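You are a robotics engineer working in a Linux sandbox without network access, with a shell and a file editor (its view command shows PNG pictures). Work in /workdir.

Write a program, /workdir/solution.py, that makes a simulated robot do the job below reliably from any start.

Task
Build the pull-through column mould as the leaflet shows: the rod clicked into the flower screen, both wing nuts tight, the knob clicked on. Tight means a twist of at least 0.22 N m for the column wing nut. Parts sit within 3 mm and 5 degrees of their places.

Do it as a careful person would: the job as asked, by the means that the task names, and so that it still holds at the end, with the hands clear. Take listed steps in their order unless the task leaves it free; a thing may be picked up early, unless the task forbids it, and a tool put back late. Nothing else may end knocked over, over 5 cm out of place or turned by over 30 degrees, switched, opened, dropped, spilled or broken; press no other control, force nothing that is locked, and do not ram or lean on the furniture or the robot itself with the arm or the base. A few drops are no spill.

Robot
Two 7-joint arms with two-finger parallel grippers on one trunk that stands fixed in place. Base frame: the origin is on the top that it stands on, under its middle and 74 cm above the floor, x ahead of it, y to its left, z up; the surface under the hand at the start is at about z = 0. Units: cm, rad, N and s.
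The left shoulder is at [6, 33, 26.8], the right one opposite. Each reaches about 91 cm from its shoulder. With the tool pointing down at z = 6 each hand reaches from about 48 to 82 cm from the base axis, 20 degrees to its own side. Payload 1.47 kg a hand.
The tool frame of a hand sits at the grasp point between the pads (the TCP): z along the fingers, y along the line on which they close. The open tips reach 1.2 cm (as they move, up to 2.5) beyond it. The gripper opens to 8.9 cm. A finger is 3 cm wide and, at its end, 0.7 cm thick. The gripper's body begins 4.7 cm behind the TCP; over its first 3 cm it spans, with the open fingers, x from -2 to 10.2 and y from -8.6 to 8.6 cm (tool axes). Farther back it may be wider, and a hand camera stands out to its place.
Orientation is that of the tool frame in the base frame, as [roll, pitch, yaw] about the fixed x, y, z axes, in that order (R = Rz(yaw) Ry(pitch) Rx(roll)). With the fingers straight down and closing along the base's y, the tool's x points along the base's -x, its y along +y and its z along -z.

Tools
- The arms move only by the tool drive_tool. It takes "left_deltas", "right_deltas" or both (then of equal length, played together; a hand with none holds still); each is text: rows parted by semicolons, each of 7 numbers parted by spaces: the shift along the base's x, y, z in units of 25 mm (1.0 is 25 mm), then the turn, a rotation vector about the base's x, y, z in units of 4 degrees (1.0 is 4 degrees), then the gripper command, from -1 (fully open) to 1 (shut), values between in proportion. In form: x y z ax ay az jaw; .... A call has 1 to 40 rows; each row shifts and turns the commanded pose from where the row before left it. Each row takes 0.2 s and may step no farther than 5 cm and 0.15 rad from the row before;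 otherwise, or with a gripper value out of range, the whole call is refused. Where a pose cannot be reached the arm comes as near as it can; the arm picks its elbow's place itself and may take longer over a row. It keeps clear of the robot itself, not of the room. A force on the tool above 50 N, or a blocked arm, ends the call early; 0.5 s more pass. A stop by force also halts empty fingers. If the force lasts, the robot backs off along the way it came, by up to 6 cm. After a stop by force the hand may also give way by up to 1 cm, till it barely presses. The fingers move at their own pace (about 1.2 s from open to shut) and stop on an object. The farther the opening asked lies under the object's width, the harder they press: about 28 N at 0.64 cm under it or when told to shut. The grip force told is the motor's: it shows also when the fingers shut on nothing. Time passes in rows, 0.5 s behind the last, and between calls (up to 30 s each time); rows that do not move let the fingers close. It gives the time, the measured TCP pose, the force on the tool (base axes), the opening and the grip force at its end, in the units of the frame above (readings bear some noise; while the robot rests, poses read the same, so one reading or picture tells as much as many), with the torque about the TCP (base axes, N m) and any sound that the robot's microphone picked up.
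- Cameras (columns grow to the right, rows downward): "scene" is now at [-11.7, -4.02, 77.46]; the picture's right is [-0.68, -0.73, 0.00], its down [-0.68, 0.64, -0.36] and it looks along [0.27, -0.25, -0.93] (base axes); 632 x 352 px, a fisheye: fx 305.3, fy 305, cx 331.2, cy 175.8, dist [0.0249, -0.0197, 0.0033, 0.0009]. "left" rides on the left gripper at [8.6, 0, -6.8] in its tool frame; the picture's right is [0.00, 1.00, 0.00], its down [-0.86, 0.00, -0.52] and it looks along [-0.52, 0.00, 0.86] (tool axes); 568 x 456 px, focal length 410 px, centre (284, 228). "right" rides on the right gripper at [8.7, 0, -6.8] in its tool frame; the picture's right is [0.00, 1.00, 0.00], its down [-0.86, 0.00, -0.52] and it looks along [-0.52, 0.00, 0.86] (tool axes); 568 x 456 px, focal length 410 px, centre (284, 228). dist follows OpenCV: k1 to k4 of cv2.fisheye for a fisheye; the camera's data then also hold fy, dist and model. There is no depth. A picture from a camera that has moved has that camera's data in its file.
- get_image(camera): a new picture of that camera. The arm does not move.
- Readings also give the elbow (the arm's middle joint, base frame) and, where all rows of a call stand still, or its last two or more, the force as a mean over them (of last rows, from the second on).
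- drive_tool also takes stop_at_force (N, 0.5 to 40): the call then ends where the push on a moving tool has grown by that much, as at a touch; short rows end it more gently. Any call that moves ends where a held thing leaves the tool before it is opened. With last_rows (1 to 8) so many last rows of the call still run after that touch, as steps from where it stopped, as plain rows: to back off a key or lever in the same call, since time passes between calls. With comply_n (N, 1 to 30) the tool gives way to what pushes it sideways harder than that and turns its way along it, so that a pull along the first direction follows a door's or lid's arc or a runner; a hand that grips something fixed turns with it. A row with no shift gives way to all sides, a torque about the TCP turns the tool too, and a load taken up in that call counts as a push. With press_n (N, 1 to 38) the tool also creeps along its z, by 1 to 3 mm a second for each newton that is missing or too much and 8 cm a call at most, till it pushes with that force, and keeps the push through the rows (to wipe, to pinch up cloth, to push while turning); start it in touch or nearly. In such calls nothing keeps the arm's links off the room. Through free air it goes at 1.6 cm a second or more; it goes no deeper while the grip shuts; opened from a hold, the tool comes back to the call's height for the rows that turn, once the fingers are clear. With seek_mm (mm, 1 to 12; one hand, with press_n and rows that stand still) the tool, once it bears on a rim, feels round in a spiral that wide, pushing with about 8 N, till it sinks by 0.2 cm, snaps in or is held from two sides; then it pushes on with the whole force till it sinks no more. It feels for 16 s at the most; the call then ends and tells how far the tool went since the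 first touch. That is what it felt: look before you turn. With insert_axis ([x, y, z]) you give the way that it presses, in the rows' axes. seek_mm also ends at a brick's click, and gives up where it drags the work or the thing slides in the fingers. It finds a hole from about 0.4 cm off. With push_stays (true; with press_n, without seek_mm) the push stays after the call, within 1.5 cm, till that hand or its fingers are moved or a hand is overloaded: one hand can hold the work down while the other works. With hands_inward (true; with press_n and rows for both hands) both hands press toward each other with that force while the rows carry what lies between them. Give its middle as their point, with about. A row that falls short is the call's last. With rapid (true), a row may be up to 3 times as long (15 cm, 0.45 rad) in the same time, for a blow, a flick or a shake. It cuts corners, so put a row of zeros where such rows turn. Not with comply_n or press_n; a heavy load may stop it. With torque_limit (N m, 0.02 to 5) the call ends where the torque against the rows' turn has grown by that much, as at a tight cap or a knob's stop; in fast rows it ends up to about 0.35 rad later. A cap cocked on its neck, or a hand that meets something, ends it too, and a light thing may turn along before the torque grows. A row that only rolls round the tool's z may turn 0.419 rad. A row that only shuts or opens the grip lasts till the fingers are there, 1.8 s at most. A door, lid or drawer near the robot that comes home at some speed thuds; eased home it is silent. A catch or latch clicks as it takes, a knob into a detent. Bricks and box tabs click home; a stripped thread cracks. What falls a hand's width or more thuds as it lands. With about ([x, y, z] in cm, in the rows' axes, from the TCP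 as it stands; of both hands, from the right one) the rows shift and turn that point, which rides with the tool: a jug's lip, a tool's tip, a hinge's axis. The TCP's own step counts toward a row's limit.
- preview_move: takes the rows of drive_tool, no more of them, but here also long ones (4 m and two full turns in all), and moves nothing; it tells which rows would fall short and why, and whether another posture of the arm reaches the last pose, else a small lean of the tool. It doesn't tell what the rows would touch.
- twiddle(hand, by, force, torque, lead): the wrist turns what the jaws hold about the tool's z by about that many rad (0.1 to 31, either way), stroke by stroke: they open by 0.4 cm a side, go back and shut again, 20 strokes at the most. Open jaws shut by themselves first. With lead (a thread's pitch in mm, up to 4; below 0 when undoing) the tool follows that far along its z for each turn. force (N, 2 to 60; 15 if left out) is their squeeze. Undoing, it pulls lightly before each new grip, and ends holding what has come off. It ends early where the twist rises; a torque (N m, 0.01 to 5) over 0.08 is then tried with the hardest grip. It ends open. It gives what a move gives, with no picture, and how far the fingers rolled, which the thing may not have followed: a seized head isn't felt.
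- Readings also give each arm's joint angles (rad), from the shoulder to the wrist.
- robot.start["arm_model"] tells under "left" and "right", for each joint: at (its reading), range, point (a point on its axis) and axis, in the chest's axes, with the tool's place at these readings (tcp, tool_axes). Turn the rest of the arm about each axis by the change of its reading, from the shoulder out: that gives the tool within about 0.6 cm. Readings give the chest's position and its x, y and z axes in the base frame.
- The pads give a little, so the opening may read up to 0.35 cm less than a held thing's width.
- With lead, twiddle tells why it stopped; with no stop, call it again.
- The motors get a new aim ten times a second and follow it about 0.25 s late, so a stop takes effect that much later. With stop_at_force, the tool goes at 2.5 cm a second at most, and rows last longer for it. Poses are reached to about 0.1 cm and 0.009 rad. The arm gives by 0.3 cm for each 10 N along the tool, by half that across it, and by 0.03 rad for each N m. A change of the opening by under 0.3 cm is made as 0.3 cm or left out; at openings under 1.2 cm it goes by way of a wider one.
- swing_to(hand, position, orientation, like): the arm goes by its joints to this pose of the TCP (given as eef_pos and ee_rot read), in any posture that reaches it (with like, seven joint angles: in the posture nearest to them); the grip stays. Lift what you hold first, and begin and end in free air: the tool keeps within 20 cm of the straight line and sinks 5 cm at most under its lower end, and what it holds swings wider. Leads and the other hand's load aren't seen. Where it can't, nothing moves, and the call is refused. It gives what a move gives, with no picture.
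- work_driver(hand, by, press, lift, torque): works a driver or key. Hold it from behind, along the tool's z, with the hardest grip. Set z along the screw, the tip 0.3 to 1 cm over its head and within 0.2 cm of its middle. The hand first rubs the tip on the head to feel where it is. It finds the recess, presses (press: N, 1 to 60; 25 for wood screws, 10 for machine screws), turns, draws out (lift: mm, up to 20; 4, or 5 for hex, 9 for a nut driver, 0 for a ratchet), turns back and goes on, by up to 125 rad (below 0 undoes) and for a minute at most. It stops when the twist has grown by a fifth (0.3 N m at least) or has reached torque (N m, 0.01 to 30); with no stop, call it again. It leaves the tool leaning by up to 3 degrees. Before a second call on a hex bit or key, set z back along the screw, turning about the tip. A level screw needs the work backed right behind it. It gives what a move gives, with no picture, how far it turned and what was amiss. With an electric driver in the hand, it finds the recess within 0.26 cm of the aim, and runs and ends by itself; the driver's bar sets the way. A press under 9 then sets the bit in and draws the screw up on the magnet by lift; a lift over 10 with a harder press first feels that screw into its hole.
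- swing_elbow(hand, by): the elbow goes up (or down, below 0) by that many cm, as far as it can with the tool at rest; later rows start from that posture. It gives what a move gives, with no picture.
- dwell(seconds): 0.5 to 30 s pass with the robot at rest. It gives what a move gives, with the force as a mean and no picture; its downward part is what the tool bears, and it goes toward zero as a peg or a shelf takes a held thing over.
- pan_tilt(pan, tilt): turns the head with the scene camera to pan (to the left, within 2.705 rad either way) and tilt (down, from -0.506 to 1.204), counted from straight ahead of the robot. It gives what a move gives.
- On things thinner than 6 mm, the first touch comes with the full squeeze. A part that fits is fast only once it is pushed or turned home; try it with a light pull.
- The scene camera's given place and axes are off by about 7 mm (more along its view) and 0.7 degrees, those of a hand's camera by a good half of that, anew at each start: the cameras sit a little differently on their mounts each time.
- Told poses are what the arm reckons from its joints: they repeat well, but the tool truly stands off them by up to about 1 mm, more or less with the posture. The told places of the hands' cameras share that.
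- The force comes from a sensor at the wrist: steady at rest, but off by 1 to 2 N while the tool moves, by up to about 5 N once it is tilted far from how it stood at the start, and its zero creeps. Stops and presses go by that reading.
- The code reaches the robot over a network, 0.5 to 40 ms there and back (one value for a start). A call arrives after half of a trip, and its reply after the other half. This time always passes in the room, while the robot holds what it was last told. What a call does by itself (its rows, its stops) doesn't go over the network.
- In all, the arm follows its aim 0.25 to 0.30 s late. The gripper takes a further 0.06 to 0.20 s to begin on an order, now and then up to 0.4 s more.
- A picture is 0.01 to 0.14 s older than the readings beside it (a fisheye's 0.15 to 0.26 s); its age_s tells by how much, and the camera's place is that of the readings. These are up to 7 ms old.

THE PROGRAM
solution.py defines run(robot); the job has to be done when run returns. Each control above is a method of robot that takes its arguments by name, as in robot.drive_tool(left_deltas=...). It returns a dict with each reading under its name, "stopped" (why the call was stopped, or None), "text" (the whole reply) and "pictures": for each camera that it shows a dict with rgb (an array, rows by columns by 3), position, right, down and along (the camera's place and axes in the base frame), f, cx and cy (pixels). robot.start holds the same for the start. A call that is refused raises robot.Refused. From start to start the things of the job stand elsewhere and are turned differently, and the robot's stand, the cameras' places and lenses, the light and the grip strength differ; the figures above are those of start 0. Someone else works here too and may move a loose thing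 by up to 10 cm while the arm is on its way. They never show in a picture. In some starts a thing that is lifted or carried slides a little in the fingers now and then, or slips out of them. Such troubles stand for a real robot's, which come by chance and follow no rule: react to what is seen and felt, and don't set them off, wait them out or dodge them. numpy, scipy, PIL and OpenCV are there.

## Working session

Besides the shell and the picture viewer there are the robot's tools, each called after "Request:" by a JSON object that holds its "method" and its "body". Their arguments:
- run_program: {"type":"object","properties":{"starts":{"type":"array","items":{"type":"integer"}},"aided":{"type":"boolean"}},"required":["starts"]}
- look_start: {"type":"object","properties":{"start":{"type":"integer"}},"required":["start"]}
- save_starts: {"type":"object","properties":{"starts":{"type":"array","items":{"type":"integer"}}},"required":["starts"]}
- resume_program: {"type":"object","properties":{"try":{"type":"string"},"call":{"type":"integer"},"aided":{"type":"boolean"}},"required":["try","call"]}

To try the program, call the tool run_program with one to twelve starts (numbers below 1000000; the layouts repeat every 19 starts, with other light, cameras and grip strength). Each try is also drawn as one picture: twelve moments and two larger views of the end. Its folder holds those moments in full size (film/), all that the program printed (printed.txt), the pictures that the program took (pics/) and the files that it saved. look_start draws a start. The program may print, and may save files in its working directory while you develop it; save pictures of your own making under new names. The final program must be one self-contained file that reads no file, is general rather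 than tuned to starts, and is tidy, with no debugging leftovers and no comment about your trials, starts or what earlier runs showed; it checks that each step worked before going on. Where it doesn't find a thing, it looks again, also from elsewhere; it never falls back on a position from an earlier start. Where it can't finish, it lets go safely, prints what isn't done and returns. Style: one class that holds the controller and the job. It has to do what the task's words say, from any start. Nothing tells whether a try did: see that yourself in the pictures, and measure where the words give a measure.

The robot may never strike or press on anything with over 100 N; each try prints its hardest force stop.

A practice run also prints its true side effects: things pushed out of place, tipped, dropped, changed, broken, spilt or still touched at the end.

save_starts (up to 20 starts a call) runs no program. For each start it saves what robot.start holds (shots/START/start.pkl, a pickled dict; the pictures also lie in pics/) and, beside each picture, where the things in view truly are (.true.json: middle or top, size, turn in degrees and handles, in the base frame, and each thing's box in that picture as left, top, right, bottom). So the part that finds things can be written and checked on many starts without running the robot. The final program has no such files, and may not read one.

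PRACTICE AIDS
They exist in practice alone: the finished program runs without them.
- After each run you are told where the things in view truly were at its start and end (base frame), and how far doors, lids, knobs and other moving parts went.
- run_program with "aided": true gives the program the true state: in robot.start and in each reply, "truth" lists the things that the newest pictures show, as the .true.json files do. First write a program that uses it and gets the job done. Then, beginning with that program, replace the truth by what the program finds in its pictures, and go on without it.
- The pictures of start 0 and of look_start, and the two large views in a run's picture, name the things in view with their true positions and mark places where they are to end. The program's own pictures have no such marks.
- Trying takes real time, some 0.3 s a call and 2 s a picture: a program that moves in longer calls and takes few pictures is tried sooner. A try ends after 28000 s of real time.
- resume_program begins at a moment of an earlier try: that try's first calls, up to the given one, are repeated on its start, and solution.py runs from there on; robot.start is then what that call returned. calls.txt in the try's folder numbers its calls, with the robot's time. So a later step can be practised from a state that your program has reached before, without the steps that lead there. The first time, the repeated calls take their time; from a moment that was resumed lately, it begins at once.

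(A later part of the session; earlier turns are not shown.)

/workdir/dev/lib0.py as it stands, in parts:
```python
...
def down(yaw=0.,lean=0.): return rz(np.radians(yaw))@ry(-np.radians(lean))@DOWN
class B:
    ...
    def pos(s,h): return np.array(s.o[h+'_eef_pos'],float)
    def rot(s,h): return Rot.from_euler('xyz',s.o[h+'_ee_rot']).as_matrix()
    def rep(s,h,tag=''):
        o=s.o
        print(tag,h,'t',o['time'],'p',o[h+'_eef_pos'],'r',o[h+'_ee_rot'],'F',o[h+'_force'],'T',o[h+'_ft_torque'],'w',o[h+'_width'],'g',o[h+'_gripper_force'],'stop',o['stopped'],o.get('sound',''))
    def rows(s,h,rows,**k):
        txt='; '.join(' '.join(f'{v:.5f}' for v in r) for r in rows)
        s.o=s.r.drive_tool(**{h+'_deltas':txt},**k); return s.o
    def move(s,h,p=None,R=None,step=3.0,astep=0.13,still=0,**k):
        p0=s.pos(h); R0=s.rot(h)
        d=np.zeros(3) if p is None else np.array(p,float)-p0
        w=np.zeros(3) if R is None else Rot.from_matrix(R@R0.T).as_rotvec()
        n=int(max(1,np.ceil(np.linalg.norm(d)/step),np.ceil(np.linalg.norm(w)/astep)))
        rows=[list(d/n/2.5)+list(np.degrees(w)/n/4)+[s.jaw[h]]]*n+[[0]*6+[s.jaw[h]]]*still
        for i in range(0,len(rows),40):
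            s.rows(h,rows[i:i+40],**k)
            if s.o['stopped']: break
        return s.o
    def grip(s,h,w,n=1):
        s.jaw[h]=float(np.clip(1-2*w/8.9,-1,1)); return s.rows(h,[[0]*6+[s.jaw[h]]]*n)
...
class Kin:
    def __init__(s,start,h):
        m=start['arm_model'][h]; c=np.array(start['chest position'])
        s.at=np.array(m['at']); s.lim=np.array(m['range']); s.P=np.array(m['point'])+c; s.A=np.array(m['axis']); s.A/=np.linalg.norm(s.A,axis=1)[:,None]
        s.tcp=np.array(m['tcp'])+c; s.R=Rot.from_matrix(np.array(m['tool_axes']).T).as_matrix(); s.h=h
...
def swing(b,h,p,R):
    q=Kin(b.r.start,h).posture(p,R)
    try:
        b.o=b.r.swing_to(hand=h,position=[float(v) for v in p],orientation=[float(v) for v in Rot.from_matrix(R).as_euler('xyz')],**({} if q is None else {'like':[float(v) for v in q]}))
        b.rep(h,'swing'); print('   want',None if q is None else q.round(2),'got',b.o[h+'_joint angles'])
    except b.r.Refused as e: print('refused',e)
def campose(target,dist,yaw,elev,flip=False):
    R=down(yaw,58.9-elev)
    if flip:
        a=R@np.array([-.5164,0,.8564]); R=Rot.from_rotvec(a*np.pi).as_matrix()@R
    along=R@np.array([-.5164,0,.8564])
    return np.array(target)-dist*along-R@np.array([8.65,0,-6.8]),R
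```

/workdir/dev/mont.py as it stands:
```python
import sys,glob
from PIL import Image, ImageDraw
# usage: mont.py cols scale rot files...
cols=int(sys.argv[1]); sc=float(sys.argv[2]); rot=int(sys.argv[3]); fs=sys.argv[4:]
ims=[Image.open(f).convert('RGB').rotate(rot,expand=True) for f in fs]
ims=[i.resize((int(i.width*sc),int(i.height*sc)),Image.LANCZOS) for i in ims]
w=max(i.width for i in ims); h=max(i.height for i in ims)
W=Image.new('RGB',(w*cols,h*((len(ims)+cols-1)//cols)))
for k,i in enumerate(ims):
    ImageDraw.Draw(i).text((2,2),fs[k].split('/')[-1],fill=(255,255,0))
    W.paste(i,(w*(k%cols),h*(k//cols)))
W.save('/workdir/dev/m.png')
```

View /workdir/dev/m.png

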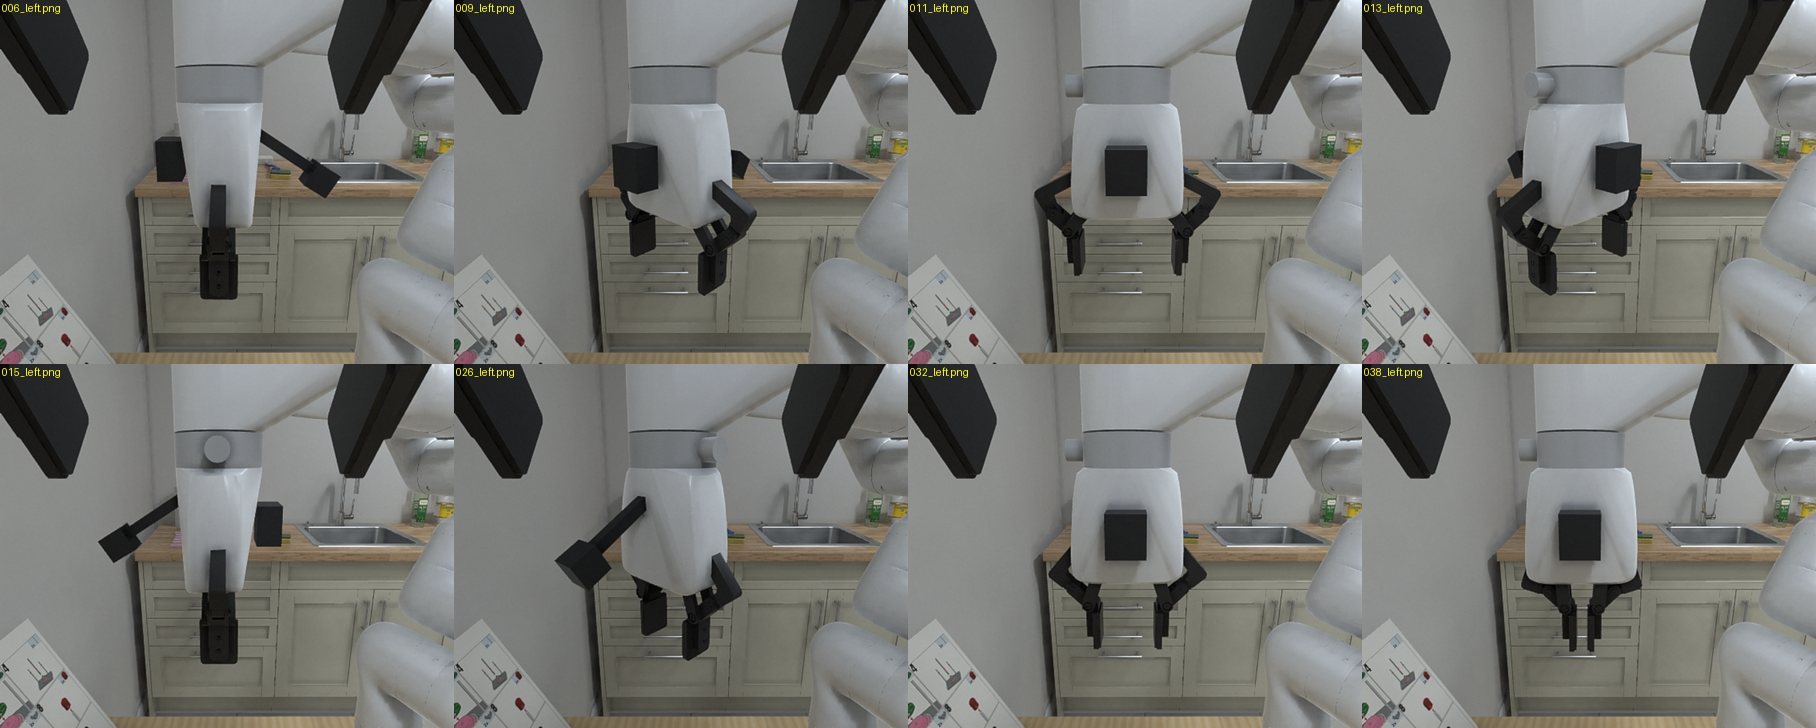

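```bash
cd /workdir && cat > dev/vis.py <<'E'
import numpy as np, cv2, pickle, json
def proj(pic,P):
    d=np.asarray(P,float)-pic['position']; z=d@np.array(pic['along'])
    return np.stack([pic['cx']+pic['f']*(d@np.array(pic['right']))/z, pic['cy']+pic['f']*(d@np.array(pic['down']))/z],-1)
def load(png):
    p=json.load(open(png[:-4]+'.json')); p={k:(np.array(v) if isinstance(v,list) else v) for k,v in p.items()}; p['rgb']=cv2.imread(png)[:,:,::-1].copy(); return p
def rect(pic,o,u,v,ur,vr,s=25,grid=1,gain=1.0,lab=2):
    U,V=np.meshgrid(np.arange(ur[0],ur[1],1/s),np.arange(vr[1],vr[0],-1/s))
    uv=proj(pic,np.array(o)+U[...,None]*np.array(u)+V[...,None]*np.array(v)).astype(np.float32)-0.5
    im=cv2.remap(pic['rgb'],uv[...,0],uv[...,1],cv2.INTER_CUBIC)[:,:,::-1]
    im=np.clip(im*gain,0,255).astype(np.uint8).copy(); g=im.copy()
    if grid:
        for a in np.arange(np.ceil(ur[0]),ur[1],grid):
            x=int(round((a-ur[0])*s)); cv2.line(g,(x,0),(x,9999),(0,0,255) if a==0 else (255,255,0),1)
        for a in np.arange(np.ceil(vr[0]),vr[1],grid):
            y=int(round((vr[1]-a)*s)); cv2.line(g,(0,y),(9999,y),(0,0,255) if a==0 else (255,255,0),1)
        im=cv2.addWeighted(im,.75,g,.25,0)
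        for a in np.arange(np.ceil(ur[0]),ur[1],1):
            if a%lab==0: cv2.putText(im,f'{a:g}',(int((a-ur[0])*s)-5,12),0,.4,(0,255,255))
        for a in np.arange(np.ceil(vr[0]),vr[1],1):
            if a%lab==0: cv2.putText(im,f'{a:g}',(0,int((vr[1]-a)*s)+4),0,.4,(0,255,255))
    return im
def save(ims,cols=None,fn='/workdir/dev/m.png'):
    cols=cols or len(ims); h=max(i.shape[0] for i in ims); w=max(i.shape[1] for i in ims)
    W=np.zeros((h*((len(ims)+cols-1)//cols),w*cols,3),np.uint8)
    for k,i in enumerate(ims): W[h*(k//cols):h*(k//cols)+i.shape[0],w*(k%cols):w*(k%cols)+i.shape[1]]=i if i.ndim==3 else i[...,None]
    cv2.imwrite(fn,W)
E
cat > /tmp/t.py <<'E'
import sys; sys.path.insert(0,'/workdir/dev')
from vis import *
o=pickle.load(open('/workdir/runs/004_start0/grip.pkl','rb'))
ims=[]
for i,ax in((0,0),(2,1),(11,1),(13,1)):
    p,R,pic=o[i]; ims.append(rect(pic,p,R[:,ax],-R[:,2],(-9,11) if ax==0 else (-10,10),(-4,20),s=22,gain=1.3))
save(ims)
E
python3 /tmp/t.py
cat > dev/e1.py <<'E'
def run(robot):
    b=B(robot)
    b.move('left',[38,-4,36]);
    swing(b,'right',[20,-75,35],down(0))
    def over(h,x,y,z,yaw=0,hi=27):
        p=b.pos(h); b.move(h,[p[0],p[1],hi]); b.move(h,[x,y,hi],down(yaw)); b.move(h,[x,y,z],down(yaw)); b.pic(h)
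    over('left',14.7,-19.4,4.5,0)
    over('left',38.9,-21.6,20,24)
    b.move('left',[38.9-5,-21.6-2.2,20]); b.pic('left')
    over('left',38.9+6*0.407,-21.6-6*0.914,19,24)
    b.move('left',[30,-22,30])
    swing(b,'left',*campose([38.9,-21.6,16],17,24,30)); b.pic('left')
    b.move('left',*campose([38.9,-21.6,8],19,24,40)); b.pic('left')
    b.move('left',*campose([38.9,-21.6,2],17,24,45)); b.pic('left')
    b.move('left',[30,-22,30])
E
cat dev/lib0.py dev/e1.py > solution.py
```

```text
(no output)
```

View /workdir/dev/m.png

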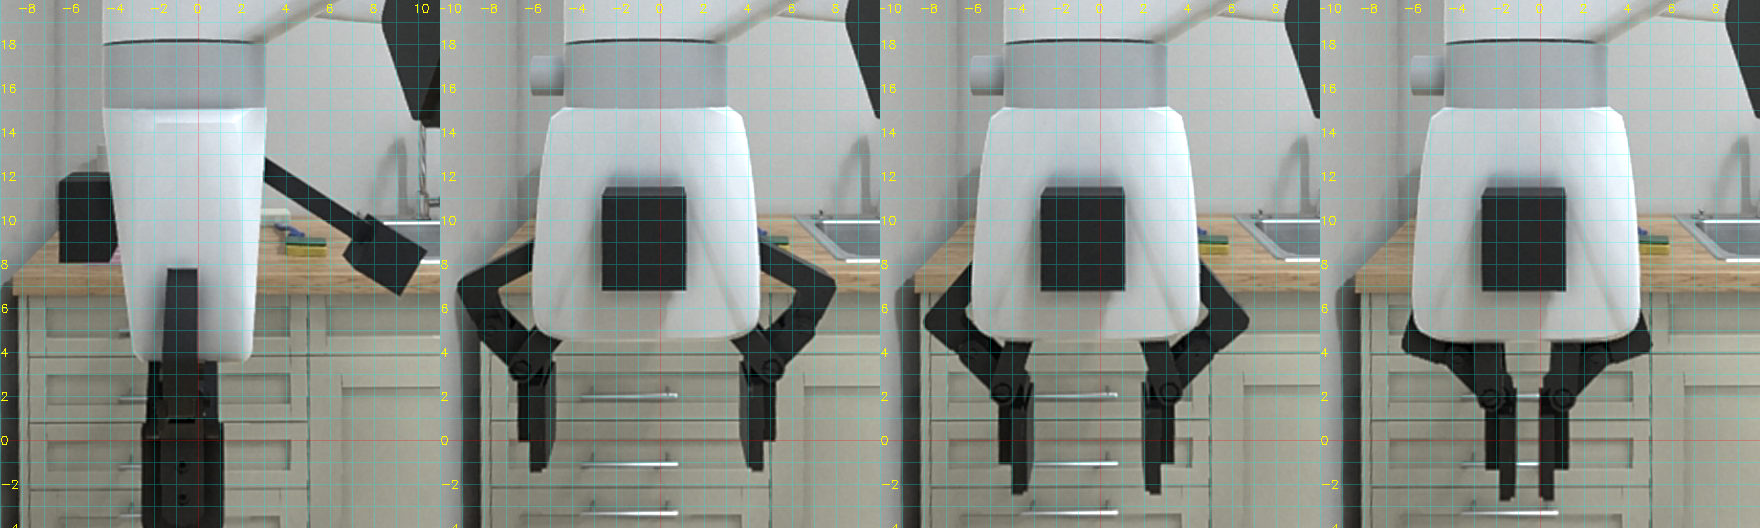

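Request:
{"method": "run_program", "body": {"starts": [0], "aided": true}}

```text
start 0: the program ran to its end; ended at 24 s after 24 calls; force stops 0; side effects: none; picture: runs/005_start0/film.png
truly, at the start (base frame, cm): column mould base middle [38.9, -21.6, 8.5], turned -66.0 degrees; silicone end plug middle [14.7, -19.4, 1.0], turned 129.0 degrees; flower screen middle [24.1, -10.0, 1.1], turned 160.0 degrees; mould tube middle [38.2, 9.7, 6.0], turned -138.0 degrees; guide bar middle [39.7, -39.1, 0.6], turned -5.0 degrees; pull rod middle [38.5, -3.7, 9.0], turned -62.0 degrees; pull knob middle [50.2, -24.6, 1.4], turned -151.0 degrees; column wing nut middle [19.4, -32.5, 1.0], turned -132.0 degrees; rod rest middle [38.5, -3.7, 1.8], turned -62.0 degrees; letter i block middle [29.8, 16.5, 1.2], turned -90.0 degrees; column mould leaflet middle [63.2, -25.2, 13.3], turned -90.0 degrees; letter k block middle [23.3, 16.5, 1.2], turned 90.0 degrees; letter e block middle [29.8, 22.0, 1.2], turned -90.0 degrees; letter o block middle [23.3, 22.0, 1.2], turned -90.0 degrees
truly, at the end (base frame, cm): column mould base middle [38.9, -21.6, 8.5], turned -66.0 degrees; silicone end plug middle [14.7, -19.4, 1.0], turned 129.0 degrees; flower screen middle [24.1, -10.0, 1.1], turned 160.0 degrees; mould tube middle [38.2, 9.7, 6.0], turned -138.0 degrees; guide bar middle [39.7, -39.1, 0.6], turned -5.0 degrees; pull rod middle [38.5, -3.7, 9.0], turned -62.0 degrees; pull knob middle [50.2, -24.6, 1.4], turned -151.0 degrees; column wing nut middle [19.4, -32.5, 1.0], turned -132.0 degrees; rod rest middle [38.5, -3.7, 1.8], turned -62.0 degrees; column mould leaflet middle [63.2, -25.2, 13.3], turned -90.0 degrees
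swing right t 3.3 p [20.2, -74.94, 35.0] r [-3.14, 0.005, 3.14] F [-0.9, -0.1, 0.0] T [0.02, -0.14, 0.0] w 8.88 g 0.1 stop None 
   want [-1.25 -0.12  0.    1.82 -0.    1.44  1.89] got [-1.323, -0.124, 0.07, 1.827, 0.012, 1.435, 1.888]
swing left t 19.4 p [35.35, -23.13, 22.66] r [3.14, 0.505, -2.726] F [0.3, 0.1, 0.1] T [-0.02, 0.05, 0.01] w 8.88 g 0.0 stop None 
   want [ 1.26  0.62  0.    1.25 -0.51  1.37 -1.33] got [1.248, 0.614, 0.026, 1.25, -0.527, 1.372, -1.325]
```

```bash
cd /workdir && python3 dev/mont.py 3 1 180 $(ls runs/005_start0/pics/*.png | tail -n +4 | sed -n '1p;2p;4p;5p;6p;7p')
```

```text
(no output)
```

View /workdir/dev/m.png

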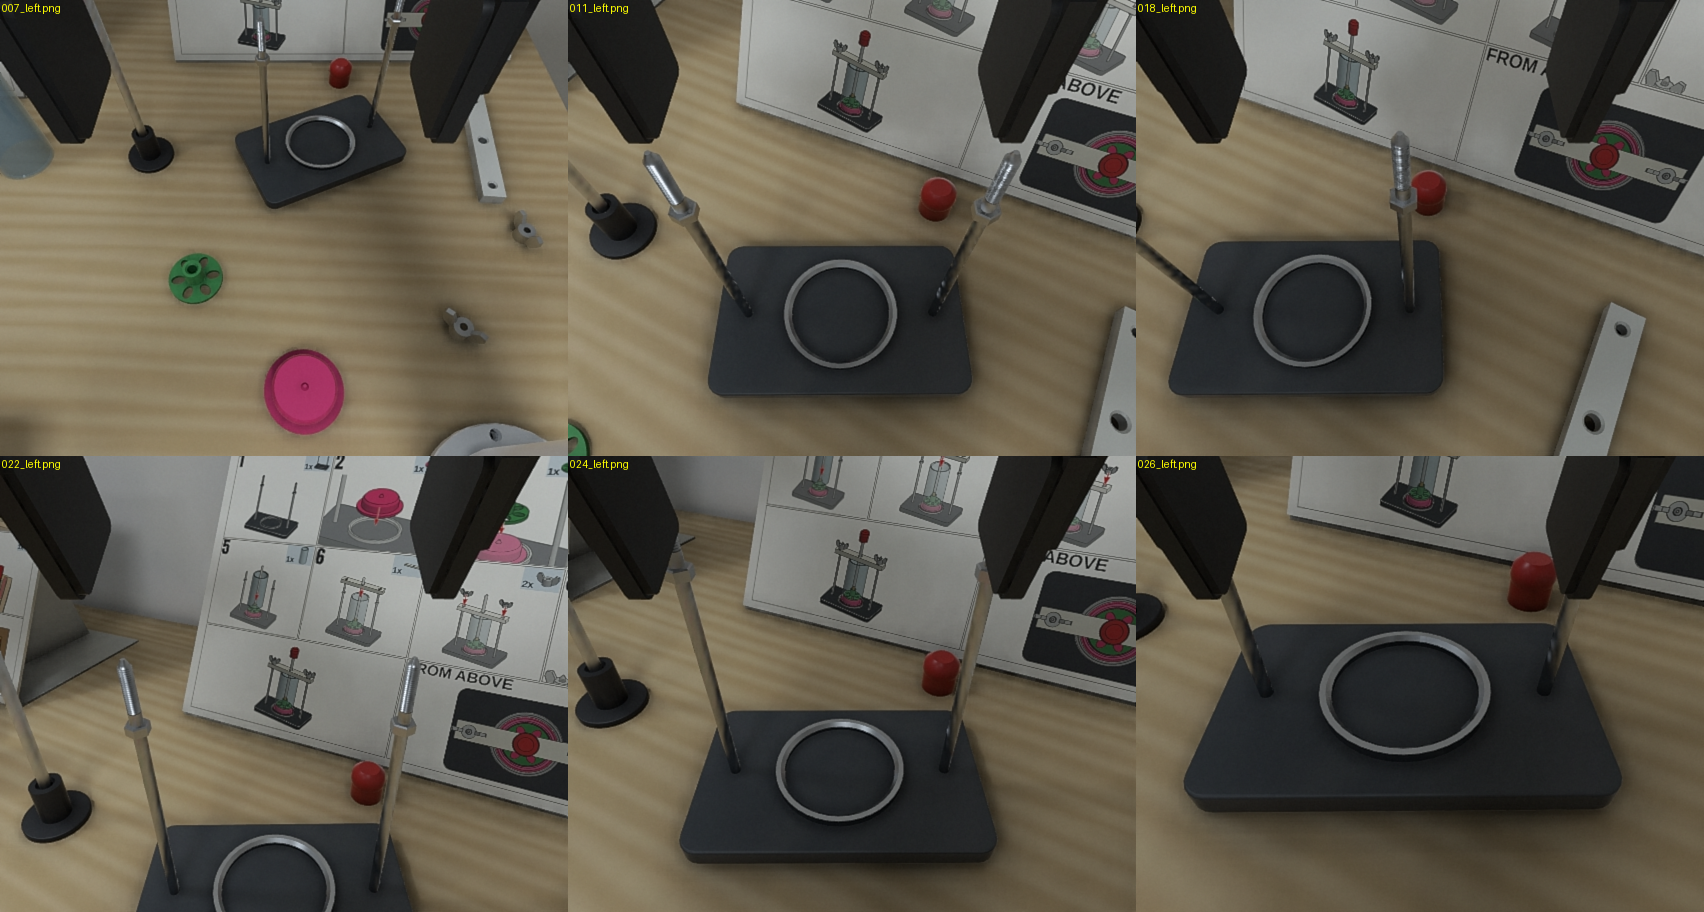

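```bash
cd /workdir && cat > dev/meas.py <<'E'
import sys; sys.path.insert(0,'/workdir/dev')
from vis import *
import glob
from scipy.spatial.transform import Rotation as Rot
from scipy.optimize import least_squares
from scipy.ndimage import map_coordinates, gaussian_filter1d
np.set_printoptions(precision=3,suppress=True,linewidth=160)
def corr(pic,c):
    R=np.c_[pic['right'],pic['down'],pic['along']]; R=Rot.from_matrix(R).as_matrix(); q=dict(pic)
    q['position']=pic['position']+R@c[:3]; R2=R@Rot.from_rotvec(np.radians(c[3:6])).as_matrix()
    q['right'],q['down'],q['along']=R2.T; q['f']=pic['f']*(1+(c[6]/100 if len(c)>6 else 0)); return q
def edges(feat,uv,n,k):
    s=np.arange(-k,k+.01,.5); P=uv[:,None]+s[None,:,None]*n[:,None]-0.5
    pr=map_coordinates(feat,[P[...,1],P[...,0]],order=1,mode='nearest')
    g=gaussian_filter1d(pr,1.5,axis=1,order=1)
    i=np.clip(g.argmax(1),1,len(s)-2); r=np.arange(len(i)); a,b,c=g[r,i-1],g[r,i],g[r,i+1]
    off=s[i]+np.clip(.5*(a-c)/(a-2*b+c-1e-9),-1,1)*.5
    return uv+off[:,None]*n,b
def plate(g):
    L,W,zt,rr,zr=g; P=[];N=[]
    for t in np.linspace(-6.5,6.5,30):
        for sg in(1,-1): P.append([t,sg*W,zt]); N.append([0,sg,0])
    for t in np.linspace(-3.5,3.5,16):
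        for sg in(1,-1): P.append([sg*L,t,zt]); N.append([sg,0,0])
    n=len(P)
    for a in np.linspace(0,2*np.pi,48,endpoint=False): P.append([rr*np.cos(a),rr*np.sin(a),zr]); N.append([-np.cos(a),-np.sin(a),0])
    return np.array(P),np.array(N,float),np.arange(len(P))>=n
def calib(pics,b0,verbose=True,geo=(8,5,1.2,3.6,1.6),gs=(1e-3,1,1,1,1),fs=1):
    x=np.r_[np.zeros(7),b0,geo]; x0=x.copy()
    def world(x):
        P,N,ring=plate(x[10:]); R=Rot.from_euler('z',x[9],degrees=True).as_matrix(); return P@R.T+[x[7],x[8],0],N@R.T,ring
    for k in (20,12,5,3,3):
        obs=[]; P,N,ring=world(x)
        for p in pics:
            q=corr(p,x[:7]); uv=proj(q,P); T=proj(q,P+.01*np.cross(N,[0,0,1]))-uv; n=np.c_[T[:,1],-T[:,0]]; n/=np.linalg.norm(n,axis=1)[:,None]
            n*=np.sign(((proj(q,P+.01*N)-uv)*n).sum(1))[:,None]
            e,st=edges(cv2.GaussianBlur(p['rgb'][...,0].astype(np.float32),(0,0),.7),uv,n,k)
            ok=(st>2)&(uv[:,0]>5)&(uv[:,0]<563)&(uv[:,1]>5)&(uv[:,1]<310)&np.where(ring,k<6,((q['position']-P)*N).sum(1)<0)
            obs.append((ok,e,n))
        def res(x):
            P,_,_=world(x)
            return np.concatenate([((proj(corr(p,x[:7]),P[ok])-e[ok])*n[ok]).sum(1) for p,(ok,e,n) in zip(pics,obs)])
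        sig=np.r_[[.4]*3,[.4]*3,fs,5,5,10,gs]
        for it in range(3):
            w=1/np.sqrt(1+(res(x)/(k/8))**2)
            x=least_squares(lambda x:np.r_[res(x)*w,(x-x0)/sig*.5],x).x
    r=res(x)
    if verbose: print('cam',x[:7],'base',x[7:10],'geo',x[10:],'mad',np.median(abs(r)).round(3),len(r))
    return x
if __name__=='__main__':
    fs=sorted(glob.glob('/workdir/runs/005_start0/pics/*left.png')); pics=[load(f) for f in fs[1:]]+[load('/workdir/shots/0/pics/000_left.png')]+[load(f'/workdir/runs/003_start0/pics/{n}_left.png') for n in('020','034')]
    x=calib(pics,[38.9,-21.6,-66]); x=calib(pics,[38.9,-21.6,-66],fs=1e-3); np.save('/tmp/cal0.npy',x)
    a=np.radians(x[9]); u=np.array([np.cos(a),np.sin(a),0]); o=np.r_[x[7:9],0]; Z=[0,0,1]
    c=lambda p:corr(p,x[:7])
    ims=[rect(c(pics[4]),o,u,Z,(4,8),(12,18),s=90,grid=.5,lab=1),rect(c(pics[4]),o,u,Z,(-8,-4),(12,18),s=90,grid=.5,lab=1)]
    def side(p,xy,ur,vr):
        p=c(p); d=np.r_[xy,0]-p['position']; u=np.array([d[1],-d[0],0]); return rect(p,np.r_[xy,0],u/np.linalg.norm(u),Z,ur,vr,s=90,grid=.5,lab=1,gain=1.3)
    ims.append(side(pics[6],[50.2,-24.6],(-2,2),(-1.5,4.5)))
    ims.append(side(load('/workdir/runs/003_start0/pics/020_left.png'),[38.5,-3.7],(-2,2),(13,19)))
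    save(ims)
E
python3 dev/meas.py
```

```text
cam [-0.816 -0.113 -0.486  0.368 -0.021 -0.019  0.198] base [ 38.816 -21.812 -65.554] geo [7.999 4.992 1.254 3.621 1.846] mad 0.153 868
cam [-0.832 -0.106 -0.436  0.365 -0.003 -0.029  0.   ] base [ 38.825 -21.818 -65.549] geo [7.999 4.993 1.257 3.619 1.854] mad 0.156 869
```

View /workdir/dev/m.png

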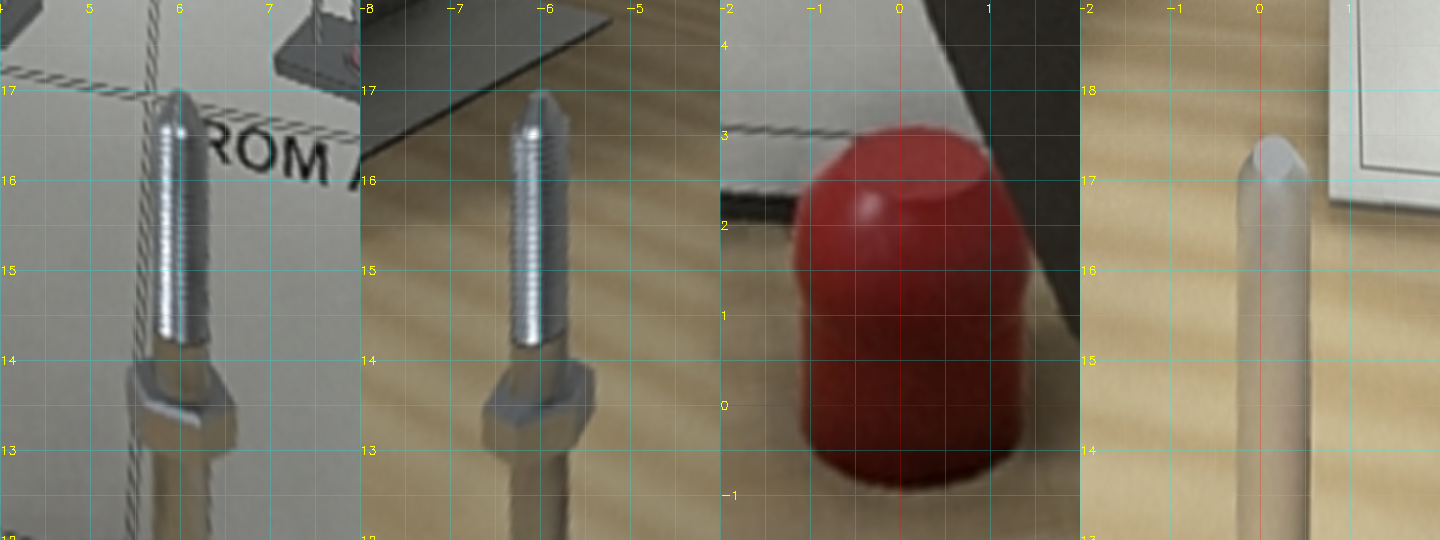

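```bash
cd /workdir && cat >> dev/lib0.py <<'E'
def tips(w): return -1.7+np.sqrt(4.2**2-(w/2-1.4)**2)
def tr(b,name,i=0):
    t=[o for o in b.o['truth'] if o['name']==name]
    return t[i] if t else None
def show(b,*names):
    for o in b.o['truth']:
        if any(n in o['name'] for n in names): print('    T',o['name'],o['centre'],o['yaw'],o['tilt'],o['foot_top_z'],{k:v for k,v in o.items() if k not in('name','centre','yaw','tilt','foot_top_z','size','box')})
def extra(b):
    skip=('time','left_','right_','chest','head pan','left joints allow','right joints allow')
    print('    X',[l for l in b.o['text'].split('\n') if not l.startswith(skip)])
def fine(b,h,p,R,**k):
    b.move(h,p,R,**k); b.move(h,p,R)
def via(b,h,p,R,hi=27):
    q=b.pos(h); b.move(h,[q[0],q[1],hi]); b.move(h,[p[0],p[1],hi],R); fine(b,h,p,R)
E
cat > dev/e1.py <<'E'
def run(robot):
    b=B(robot); h='left'
    b.move('left',[38,-4,36]);
    swing(b,'right',[-10,-70,35],down(0))
    b.o=robot.pan_tilt(pan=-0.3,tilt=1.05); b.pic('scene')
    for i in range(4): b.move(h,[30,-10,30],down(20)); b.rep(h,'fine')
    for i in range(5): b.rows(h,[[0.008,0,0,0,0,0.02,-1]]); b.rep(h,'0.2mm')
    P=np.array([14.7,-19.4]); C=np.array([38.87,-21.7])
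    R=down(-57+180); via(b,h,[*P,8],R); b.rep(h,'over plug'); extra(b); b.pic(h)
    b.grip(h,7); fine(b,h,[*P,0.8+tips(5.1)],R); b.grip(h,4.3); b.rep(h,'grip'); 
    b.move(h,[*P,8]); b.pic(h); show(b,'plug')
    R=down(-66+135); via(b,h,[*C,6],R); b.rep(h,'over'); b.pic(h); show(b,'plug')
    b.move(h,[*C,3.5],step=.3,stop_at_force=6); b.rep(h,'down'); extra(b); show(b,'plug')
    b.grip(h,6.5); b.move(h,[*C,8]); b.pic(h); show(b,'plug')
    P=np.array([24.1,-10]); via(b,h,[*P,6],R); b.pic(h); b.grip(h,3.5); fine(b,h,[*P,0.8+2.5],R); b.grip(h,0); b.rep(h,'grip')
    b.move(h,[*P,8]); b.pic(h); show(b,'screen')
    via(b,h,[*C,7.5],R); b.rep(h,'over'); b.pic(h); show(b,'screen')
    b.move(h,[*C,5],step=.3,stop_at_force=6); b.rep(h,'down'); extra(b); show(b,'plug','screen')
    b.grip(h,3.5); b.move(h,[*C,10]); b.pic(h); show(b,'plug','screen')
    P=np.array([38.5,-3.7]); via(b,h,[*P,20.5],R); b.pic(h); fine(b,h,[*P,16.5],R); b.pic(h); b.grip(h,0); b.rep(h,'grip')
    b.move(h,[*P,23]); b.pic(h); show(b,'rod')
    via(b,h,[*C,22.5],R,hi=36); b.rep(h,'over'); b.pic(h); show(b,'rod','screen')
E
cat dev/lib0.py dev/e1.py > solution.py
```

```text
(no output)
```

Request:
{"method": "run_program", "body": {"starts": [0], "aided": true}}

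```text
start 0: the program ran to its end; ended at 74 s after 69 calls; force stops 0; side effects: cm rod is still touched; picture: runs/006_start0/film.png
truly, at the start (base frame, cm): column mould base middle [38.9, -21.6, 8.5], turned -66.0 degrees; silicone end plug middle [14.7, -19.4, 1.0], turned 129.0 degrees; flower screen middle [24.1, -10.0, 1.1], turned 160.0 degrees; mould tube middle [38.2, 9.7, 6.0], turned -138.0 degrees; guide bar middle [39.7, -39.1, 0.6], turned -5.0 degrees; pull rod middle [38.5, -3.7, 9.0], turned -62.0 degrees; pull knob middle [50.2, -24.6, 1.4], turned -151.0 degrees; column wing nut middle [19.4, -32.5, 1.0], turned -132.0 degrees; rod rest middle [38.5, -3.7, 1.8], turned -62.0 degrees; letter i block middle [29.8, 16.5, 1.2], turned -90.0 degrees; column mould leaflet middle [63.2, -25.2, 13.3], turned -90.0 degrees; letter k block middle [23.3, 16.5, 1.2], turned 90.0 degrees; letter e block middle [29.8, 22.0, 1.2], turned -90.0 degrees; letter o block middle [23.3, 22.0, 1.2], turned -90.0 degrees
truly, at the end (base frame, cm): column mould base middle [38.9, -21.6, 8.5], turned -66.0 degrees; silicone end plug middle [39.0, -21.6, 2.4], turned 74.0 degrees; flower screen middle [39.0, -21.6, 4.2], turned 160.0 degrees; mould tube middle [38.2, 9.7, 6.0], turned -138.0 degrees; guide bar middle [39.7, -39.1, 0.6], turned -5.0 degrees; pull rod middle [38.9, -21.7, 14.9], turned -62.0 degrees; pull knob middle [50.2, -24.6, 1.4], turned -151.0 degrees; column wing nut middle [28.5, -40.4, 1.0], turned -168.0 degrees; column wing nut middle [19.4, -32.5, 1.0], turned -132.0 degrees; column mould leaflet middle [63.2, -25.2, 13.3], turned -90.0 degrees; rod rest middle [38.5, -3.7, 1.8], turned -62.0 degrees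; letter i block middle [29.8, 16.5, 1.2], turned -90.0 degrees
.0] w 4.76 g 15.5 stop None 
    T silicone end plug [14.7, -19.3, 5.7] 129.0 0 [4.7, 6.8] {}
over left t 31.6 p [38.89, -21.71, 5.97] r [3.14, 0.0, -1.941] F [0.3, 0.1, -0.3] T [-0.02, 0.04, 0.0] w 4.76 g 15.6 stop None 
    T silicone end plug [39.0, -21.6, 3.8] 74.0 0 [2.7, 4.8] {}
down left t 33.7 p [38.84, -21.74, 4.64] r [3.138, 0.0, -1.941] F [-0.2, 0.1, 0.8] T [0.04, 0.01, 0.0] w 4.76 g 15.5 stop stopped in row 8 (left hand): the force on the tool changed by as much as was asked; the commanded pose now lies on the row's line, as far along as the tool got 
    X ["stopped in row 8 (left hand): the force on the tool changed by as much as was asked; the commanded pose now lies on the row's line, as far along as the tool got"]
    T silicone end plug [39.0, -21.6, 2.4] 74.0 0 [1.4, 3.5] {}
    T silicone end plug [39.0, -21.6, 2.4] 74.0 0 [1.4, 3.5] {}
grip left t 47.0 p [24.1, -10.04, 3.31] r [-3.138, 0.0, -1.939] F [0.1, -0.2, 0.0] T [0.02, 0.02, 0.01] w 1.6 g 28.3 stop None 
    T flower screen [24.2, -9.9, 5.8] 160.0 0 [4.7, 6.9] {}
over left t 54.4 p [38.92, -21.65, 7.44] r [-3.142, 0.002, -1.937] F [0.0, -0.2, -0.1] T [0.04, 0.0, 0.02] w 1.6 g 28.1 stop None 
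    T flower screen [39.0, -21.6, 5.2] 160.0 0 [4.1, 6.4] {}
down left t 56.3 p [38.83, -21.7, 6.42] r [-3.142, 0.002, -1.937] F [0.3, 0.6, 1.1] T [0.01, 0.08, 0.01] w 1.6 g 27.8 stop stopped in row 7 (left hand): the force on the tool changed by as much as was asked; the commanded pose now lies on the row's line, as far along as the tool got 
    X ["stopped in row 7 (left hand): the force on the tool changed by as much as was asked; the commanded pose now lies on the row's line, as far along as the tool got"]
    T silicone end plug [39.0, -21.6, 2.4] 74.0 0 [1.4, 3.5] {}
    T flower screen [39.0, -21.6, 4.2] 160.0 0 [3.1, 5.3] {}
    T silicone end plug [39.0, -21.6, 2.4] 74.0 0 [1.4, 3.5] {}
    T flower screen [39.0, -21.6, 4.2] 160.0 0 [3.1, 5.3] {}
grip left t 67.3 p [38.48, -3.71, 16.46] r [3.142, 0.0, -1.941] F [0.2, -0.3, 0.0] T [0.05, 0.03, 0.02] w 0.8 g 27.3 stop None 
    T pull rod [38.5, -3.6, 15.6] -62.0 0 [7.1, 24.1] {}
    T rod rest [38.5, -3.7, 1.8] -62.0 0 [0.0, 3.5] {}
over left t 74.4 p [38.84, -21.67, 22.39] r [-3.142, 0.0, -1.938] F [0.6, 0.2, -0.2] T [-0.01, 0.07, 0.01] w 0.8 g 28.2 stop None 
    T flower screen [39.0, -21.6, 4.2] 160.0 0 [3.1, 5.3] {}
    T pull rod [38.9, -21.7, 14.9] -62.0 0 [6.4, 23.4] {}
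    T rod rest [38.5, -3.7, 1.8] -62.0 0 [0.0, 3.5] {}
```

```bash
cd /workdir && head -15 runs/006_start0/printed.txt | cut -c1-110; python3 dev/mont.py 4 0.8 180 $(ls runs/006_start0/pics/*left.png | tail -n +2 | sed -n '1p;3p;4p;7p;8p;10p;11p;12p')
```

```text
swing right t 3.4 p [-10.13, -70.0, 34.97] r [-3.139, 0.005, 3.14] F [-0.7, -0.1, 0.1] T [0.02, -0.1, 0.0] w 8
   want [-1.98 -0.25  0.    1.96 -0.    1.44  1.16] got [-1.923, -0.253, -0.052, 1.957, -0.007, 1.438, 1.169]
fine left t 6.0 p [29.95, -10.11, 29.95] r [3.138, 0.007, -2.791] F [-0.2, -0.2, 0.2] T [0.03, -0.03, 0.01] w 
fine left t 6.8 p [30.03, -9.96, 30.06] r [-3.141, -0.007, -2.793] F [-0.3, -0.2, 0.1] T [0.04, -0.03, 0.0] w 
fine left t 7.5 p [30.0, -9.96, 30.04] r [-3.137, 0.0, -2.793] F [-0.2, -0.1, 0.0] T [0.01, -0.02, 0.0] w 8.88
fine left t 8.2 p [30.01, -9.96, 30.03] r [-3.137, 0.0, -2.793] F [-0.3, 0.1, 0.1] T [-0.01, -0.04, 0.0] w 8.8
0.2mm left t 9.0 p [30.01, -9.96, 30.03] r [-3.137, 0.0, -2.793] F [0.2, 0.2, -0.1] T [-0.04, 0.03, 0.0] w 8.8
0.2mm left t 9.7 p [30.01, -9.96, 30.03] r [-3.137, 0.0, -2.793] F [-0.1, 0.2, 0.2] T [-0.02, -0.01, 0.0] w 8.
0.2mm left t 10.4 p [30.01, -9.96, 30.04] r [-3.137, 0.0, -2.793] F [-0.2, -0.1, -0.3] T [0.02, -0.03, 0.0] w 
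0.2mm left t 11.2 p [30.12, -9.99, 29.99] r [-3.137, 0.0, -2.793] F [0.1, -0.3, 0.3] T [0.06, 0.0, 0.0] w 8.88
0.2mm left t 11.9 p [30.1, -10.0, 30.02] r [-3.137, 0.0, -2.793] F [-0.2, -0.2, -0.1] T [0.04, -0.04, 0.0] w 8
over plug left t 18.9 p [14.61, -19.42, 7.97] r [-3.139, -0.005, -0.99] F [0.3, -0.2, 0.3] T [0.04, 0.05, 0.01
    X []
grip left t 23.5 p [14.74, -19.35, 3.23] r [3.138, -0.003, -0.993] F [0.1, 0.2, 0.6] T [-0.03, 0.03, 0.0] w 4.
    T silicone end plug [14.7, -19.3, 5.7] 129.0 0 [4.7, 6.8] {}
```

View /workdir/dev/m.png

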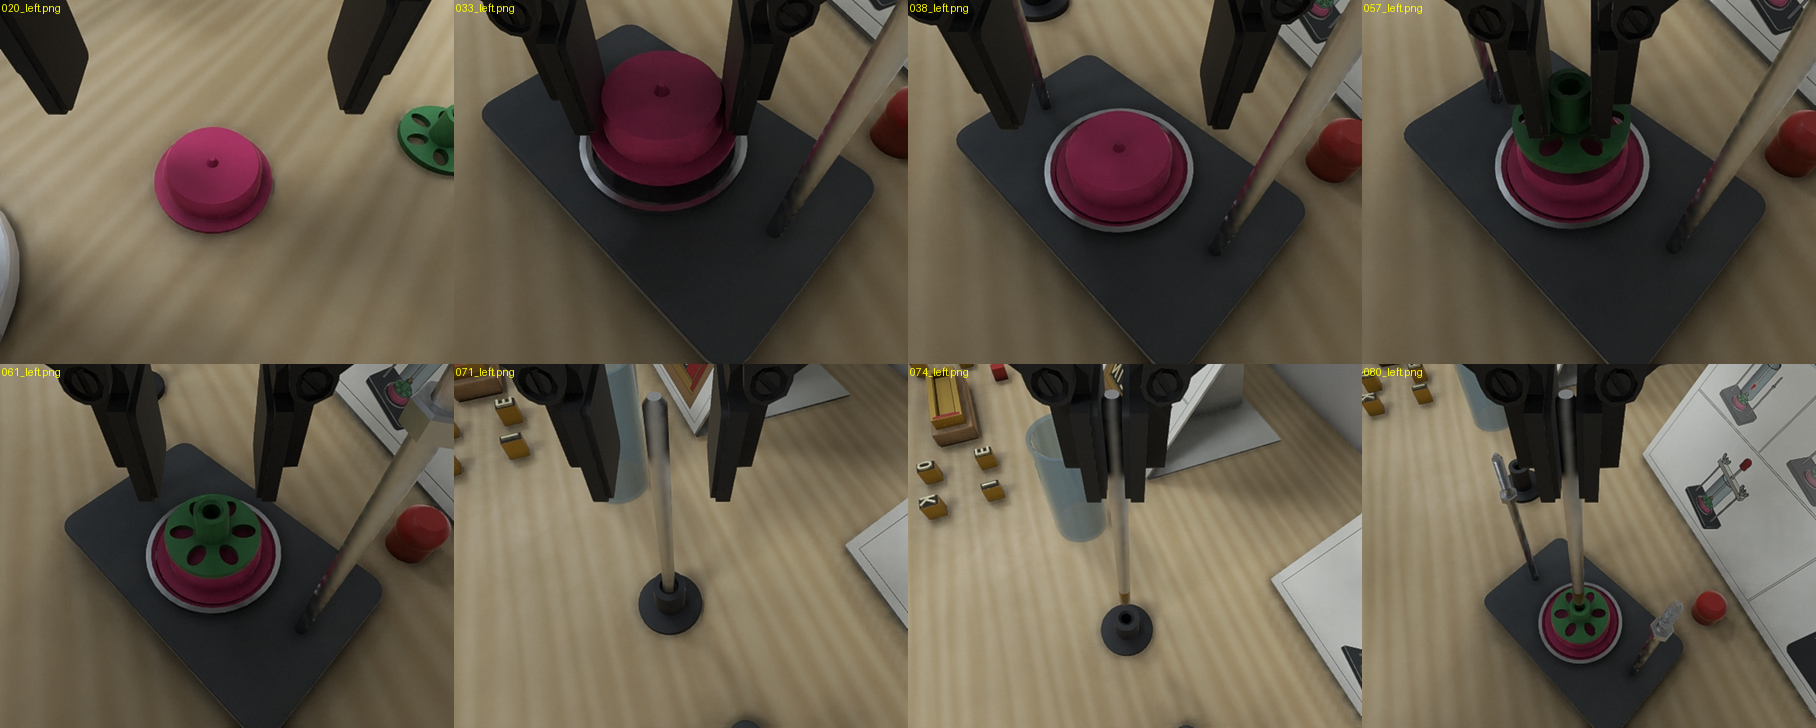

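```bash
cd /workdir && python3 - <<'E'
s=open('dev/lib0.py').read()
s=s.replace("s.n=0\n","s.n=0; s.cmd={h:(s.pos(h),s.rot(h)) for h in('left','right')}\n")
s=s.replace("        p0=s.pos(h); R0=s.rot(h)\n","        p0,R0=s.cmd[h]\n")
s=s.replace("**k); return s.o\n    def move","""**k)
        p,R=s.cmd[h]
        for r in rows: p=p+np.array(r[:3])*2.5; R=Rot.from_rotvec(np.radians(np.array(r[3:6])*4.)).as_matrix()@R
        if s.o['stopped'] or 'press_n' in k or 'comply_n' in k: p,R=s.pos(h),s.rot(h)
        s.cmd[h]=(p,R); return s.o
    def move""")
s=s.replace("b.rep(h,'swing'); print('   want',None if q is None else q.round(2),'got',b.o[h+'_joint angles'])","b.cmd[h]=(np.array(p,float),R)")
s=s.replace("'stop',o['stopped'],o.get('sound',''))","'stop',(o['stopped'] or '')[:0],o.get('sound',''))")
s=s.replace("b.move(h,p,R,**k); b.move(h,p,R)","b.move(h,p,R,**k)")
open('dev/lib0.py','w').write(s)
E
cat > dev/e1.py <<'E'
def run(robot):
    b=B(robot); h='left'; b.jaw[h]=1.; C=np.array([38.87,-21.7]); R=down(-66+135)
    b.move(h,[*C,21.8],R)
    b.move(h,[*C,18.5],step=.2,stop_at_force=4); b.rep(h,'touch'); show(b,'rod','screen')
    for F in (8,15,24):
        b.rows(h,[[0]*6+[1]]*8,press_n=F); b.rep(h,'press'); extra(b); show(b,'pull rod')
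    b.grip(h,4); b.move(h,[*C,27],R); b.pic(h); show(b,'pull rod','screen','plug')
    b.grip(h,8.9)
    P=np.array([38.2,9.7]); R=down(24,-35); g=R[:,2]*0.7
    via(b,h,np.r_[P,17]-g,R,hi=30); b.pic(h); b.move(h,np.r_[P,10.3]-g); b.pic(h); b.grip(h,5.0); b.rep(h,'tube')
    b.move(h,np.r_[P,14]-g); b.pic(h); show(b,'tube')
    via(b,h,np.r_[C,33]-g,R,hi=33); b.pic(h); b.rep(h,'tube'); show(b,'tube')
    b.move(h,np.r_[C,14.5]-g); b.pic(h); b.rep(h,'tube'); show(b,'tube')
    b.move(h,np.r_[C,11.5]-g,step=.2,stop_at_force=6); b.rep(h,'tube'); extra(b); show(b,'tube','screen')
    b.grip(h,7.2); b.move(h,np.r_[C,28]-g); b.move(h,None,down(24)); b.pic(h); show(b,'tube','screen','pull rod')
    b.move(h,[35,20,32])
    h='right'; swing(b,h,[39.7,-39.1,28],down(175)); b.pic(h)
    P=np.array([39.7,-39.1]); b.move(h,[*P,7]); b.pic(h); b.grip(h,4); b.move(h,[*P,2.7]); b.grip(h,0); b.rep(h,'bar')
    b.move(h,[*P,7]); b.pic(h); show(b,'bar')
    R=down(114); via(b,h,[*C,24.2],R); b.pic(h); show(b,'bar','pull rod','base')
E
cat dev/lib0.py dev/e1.py > solution.py
```

```text
(no output)
```

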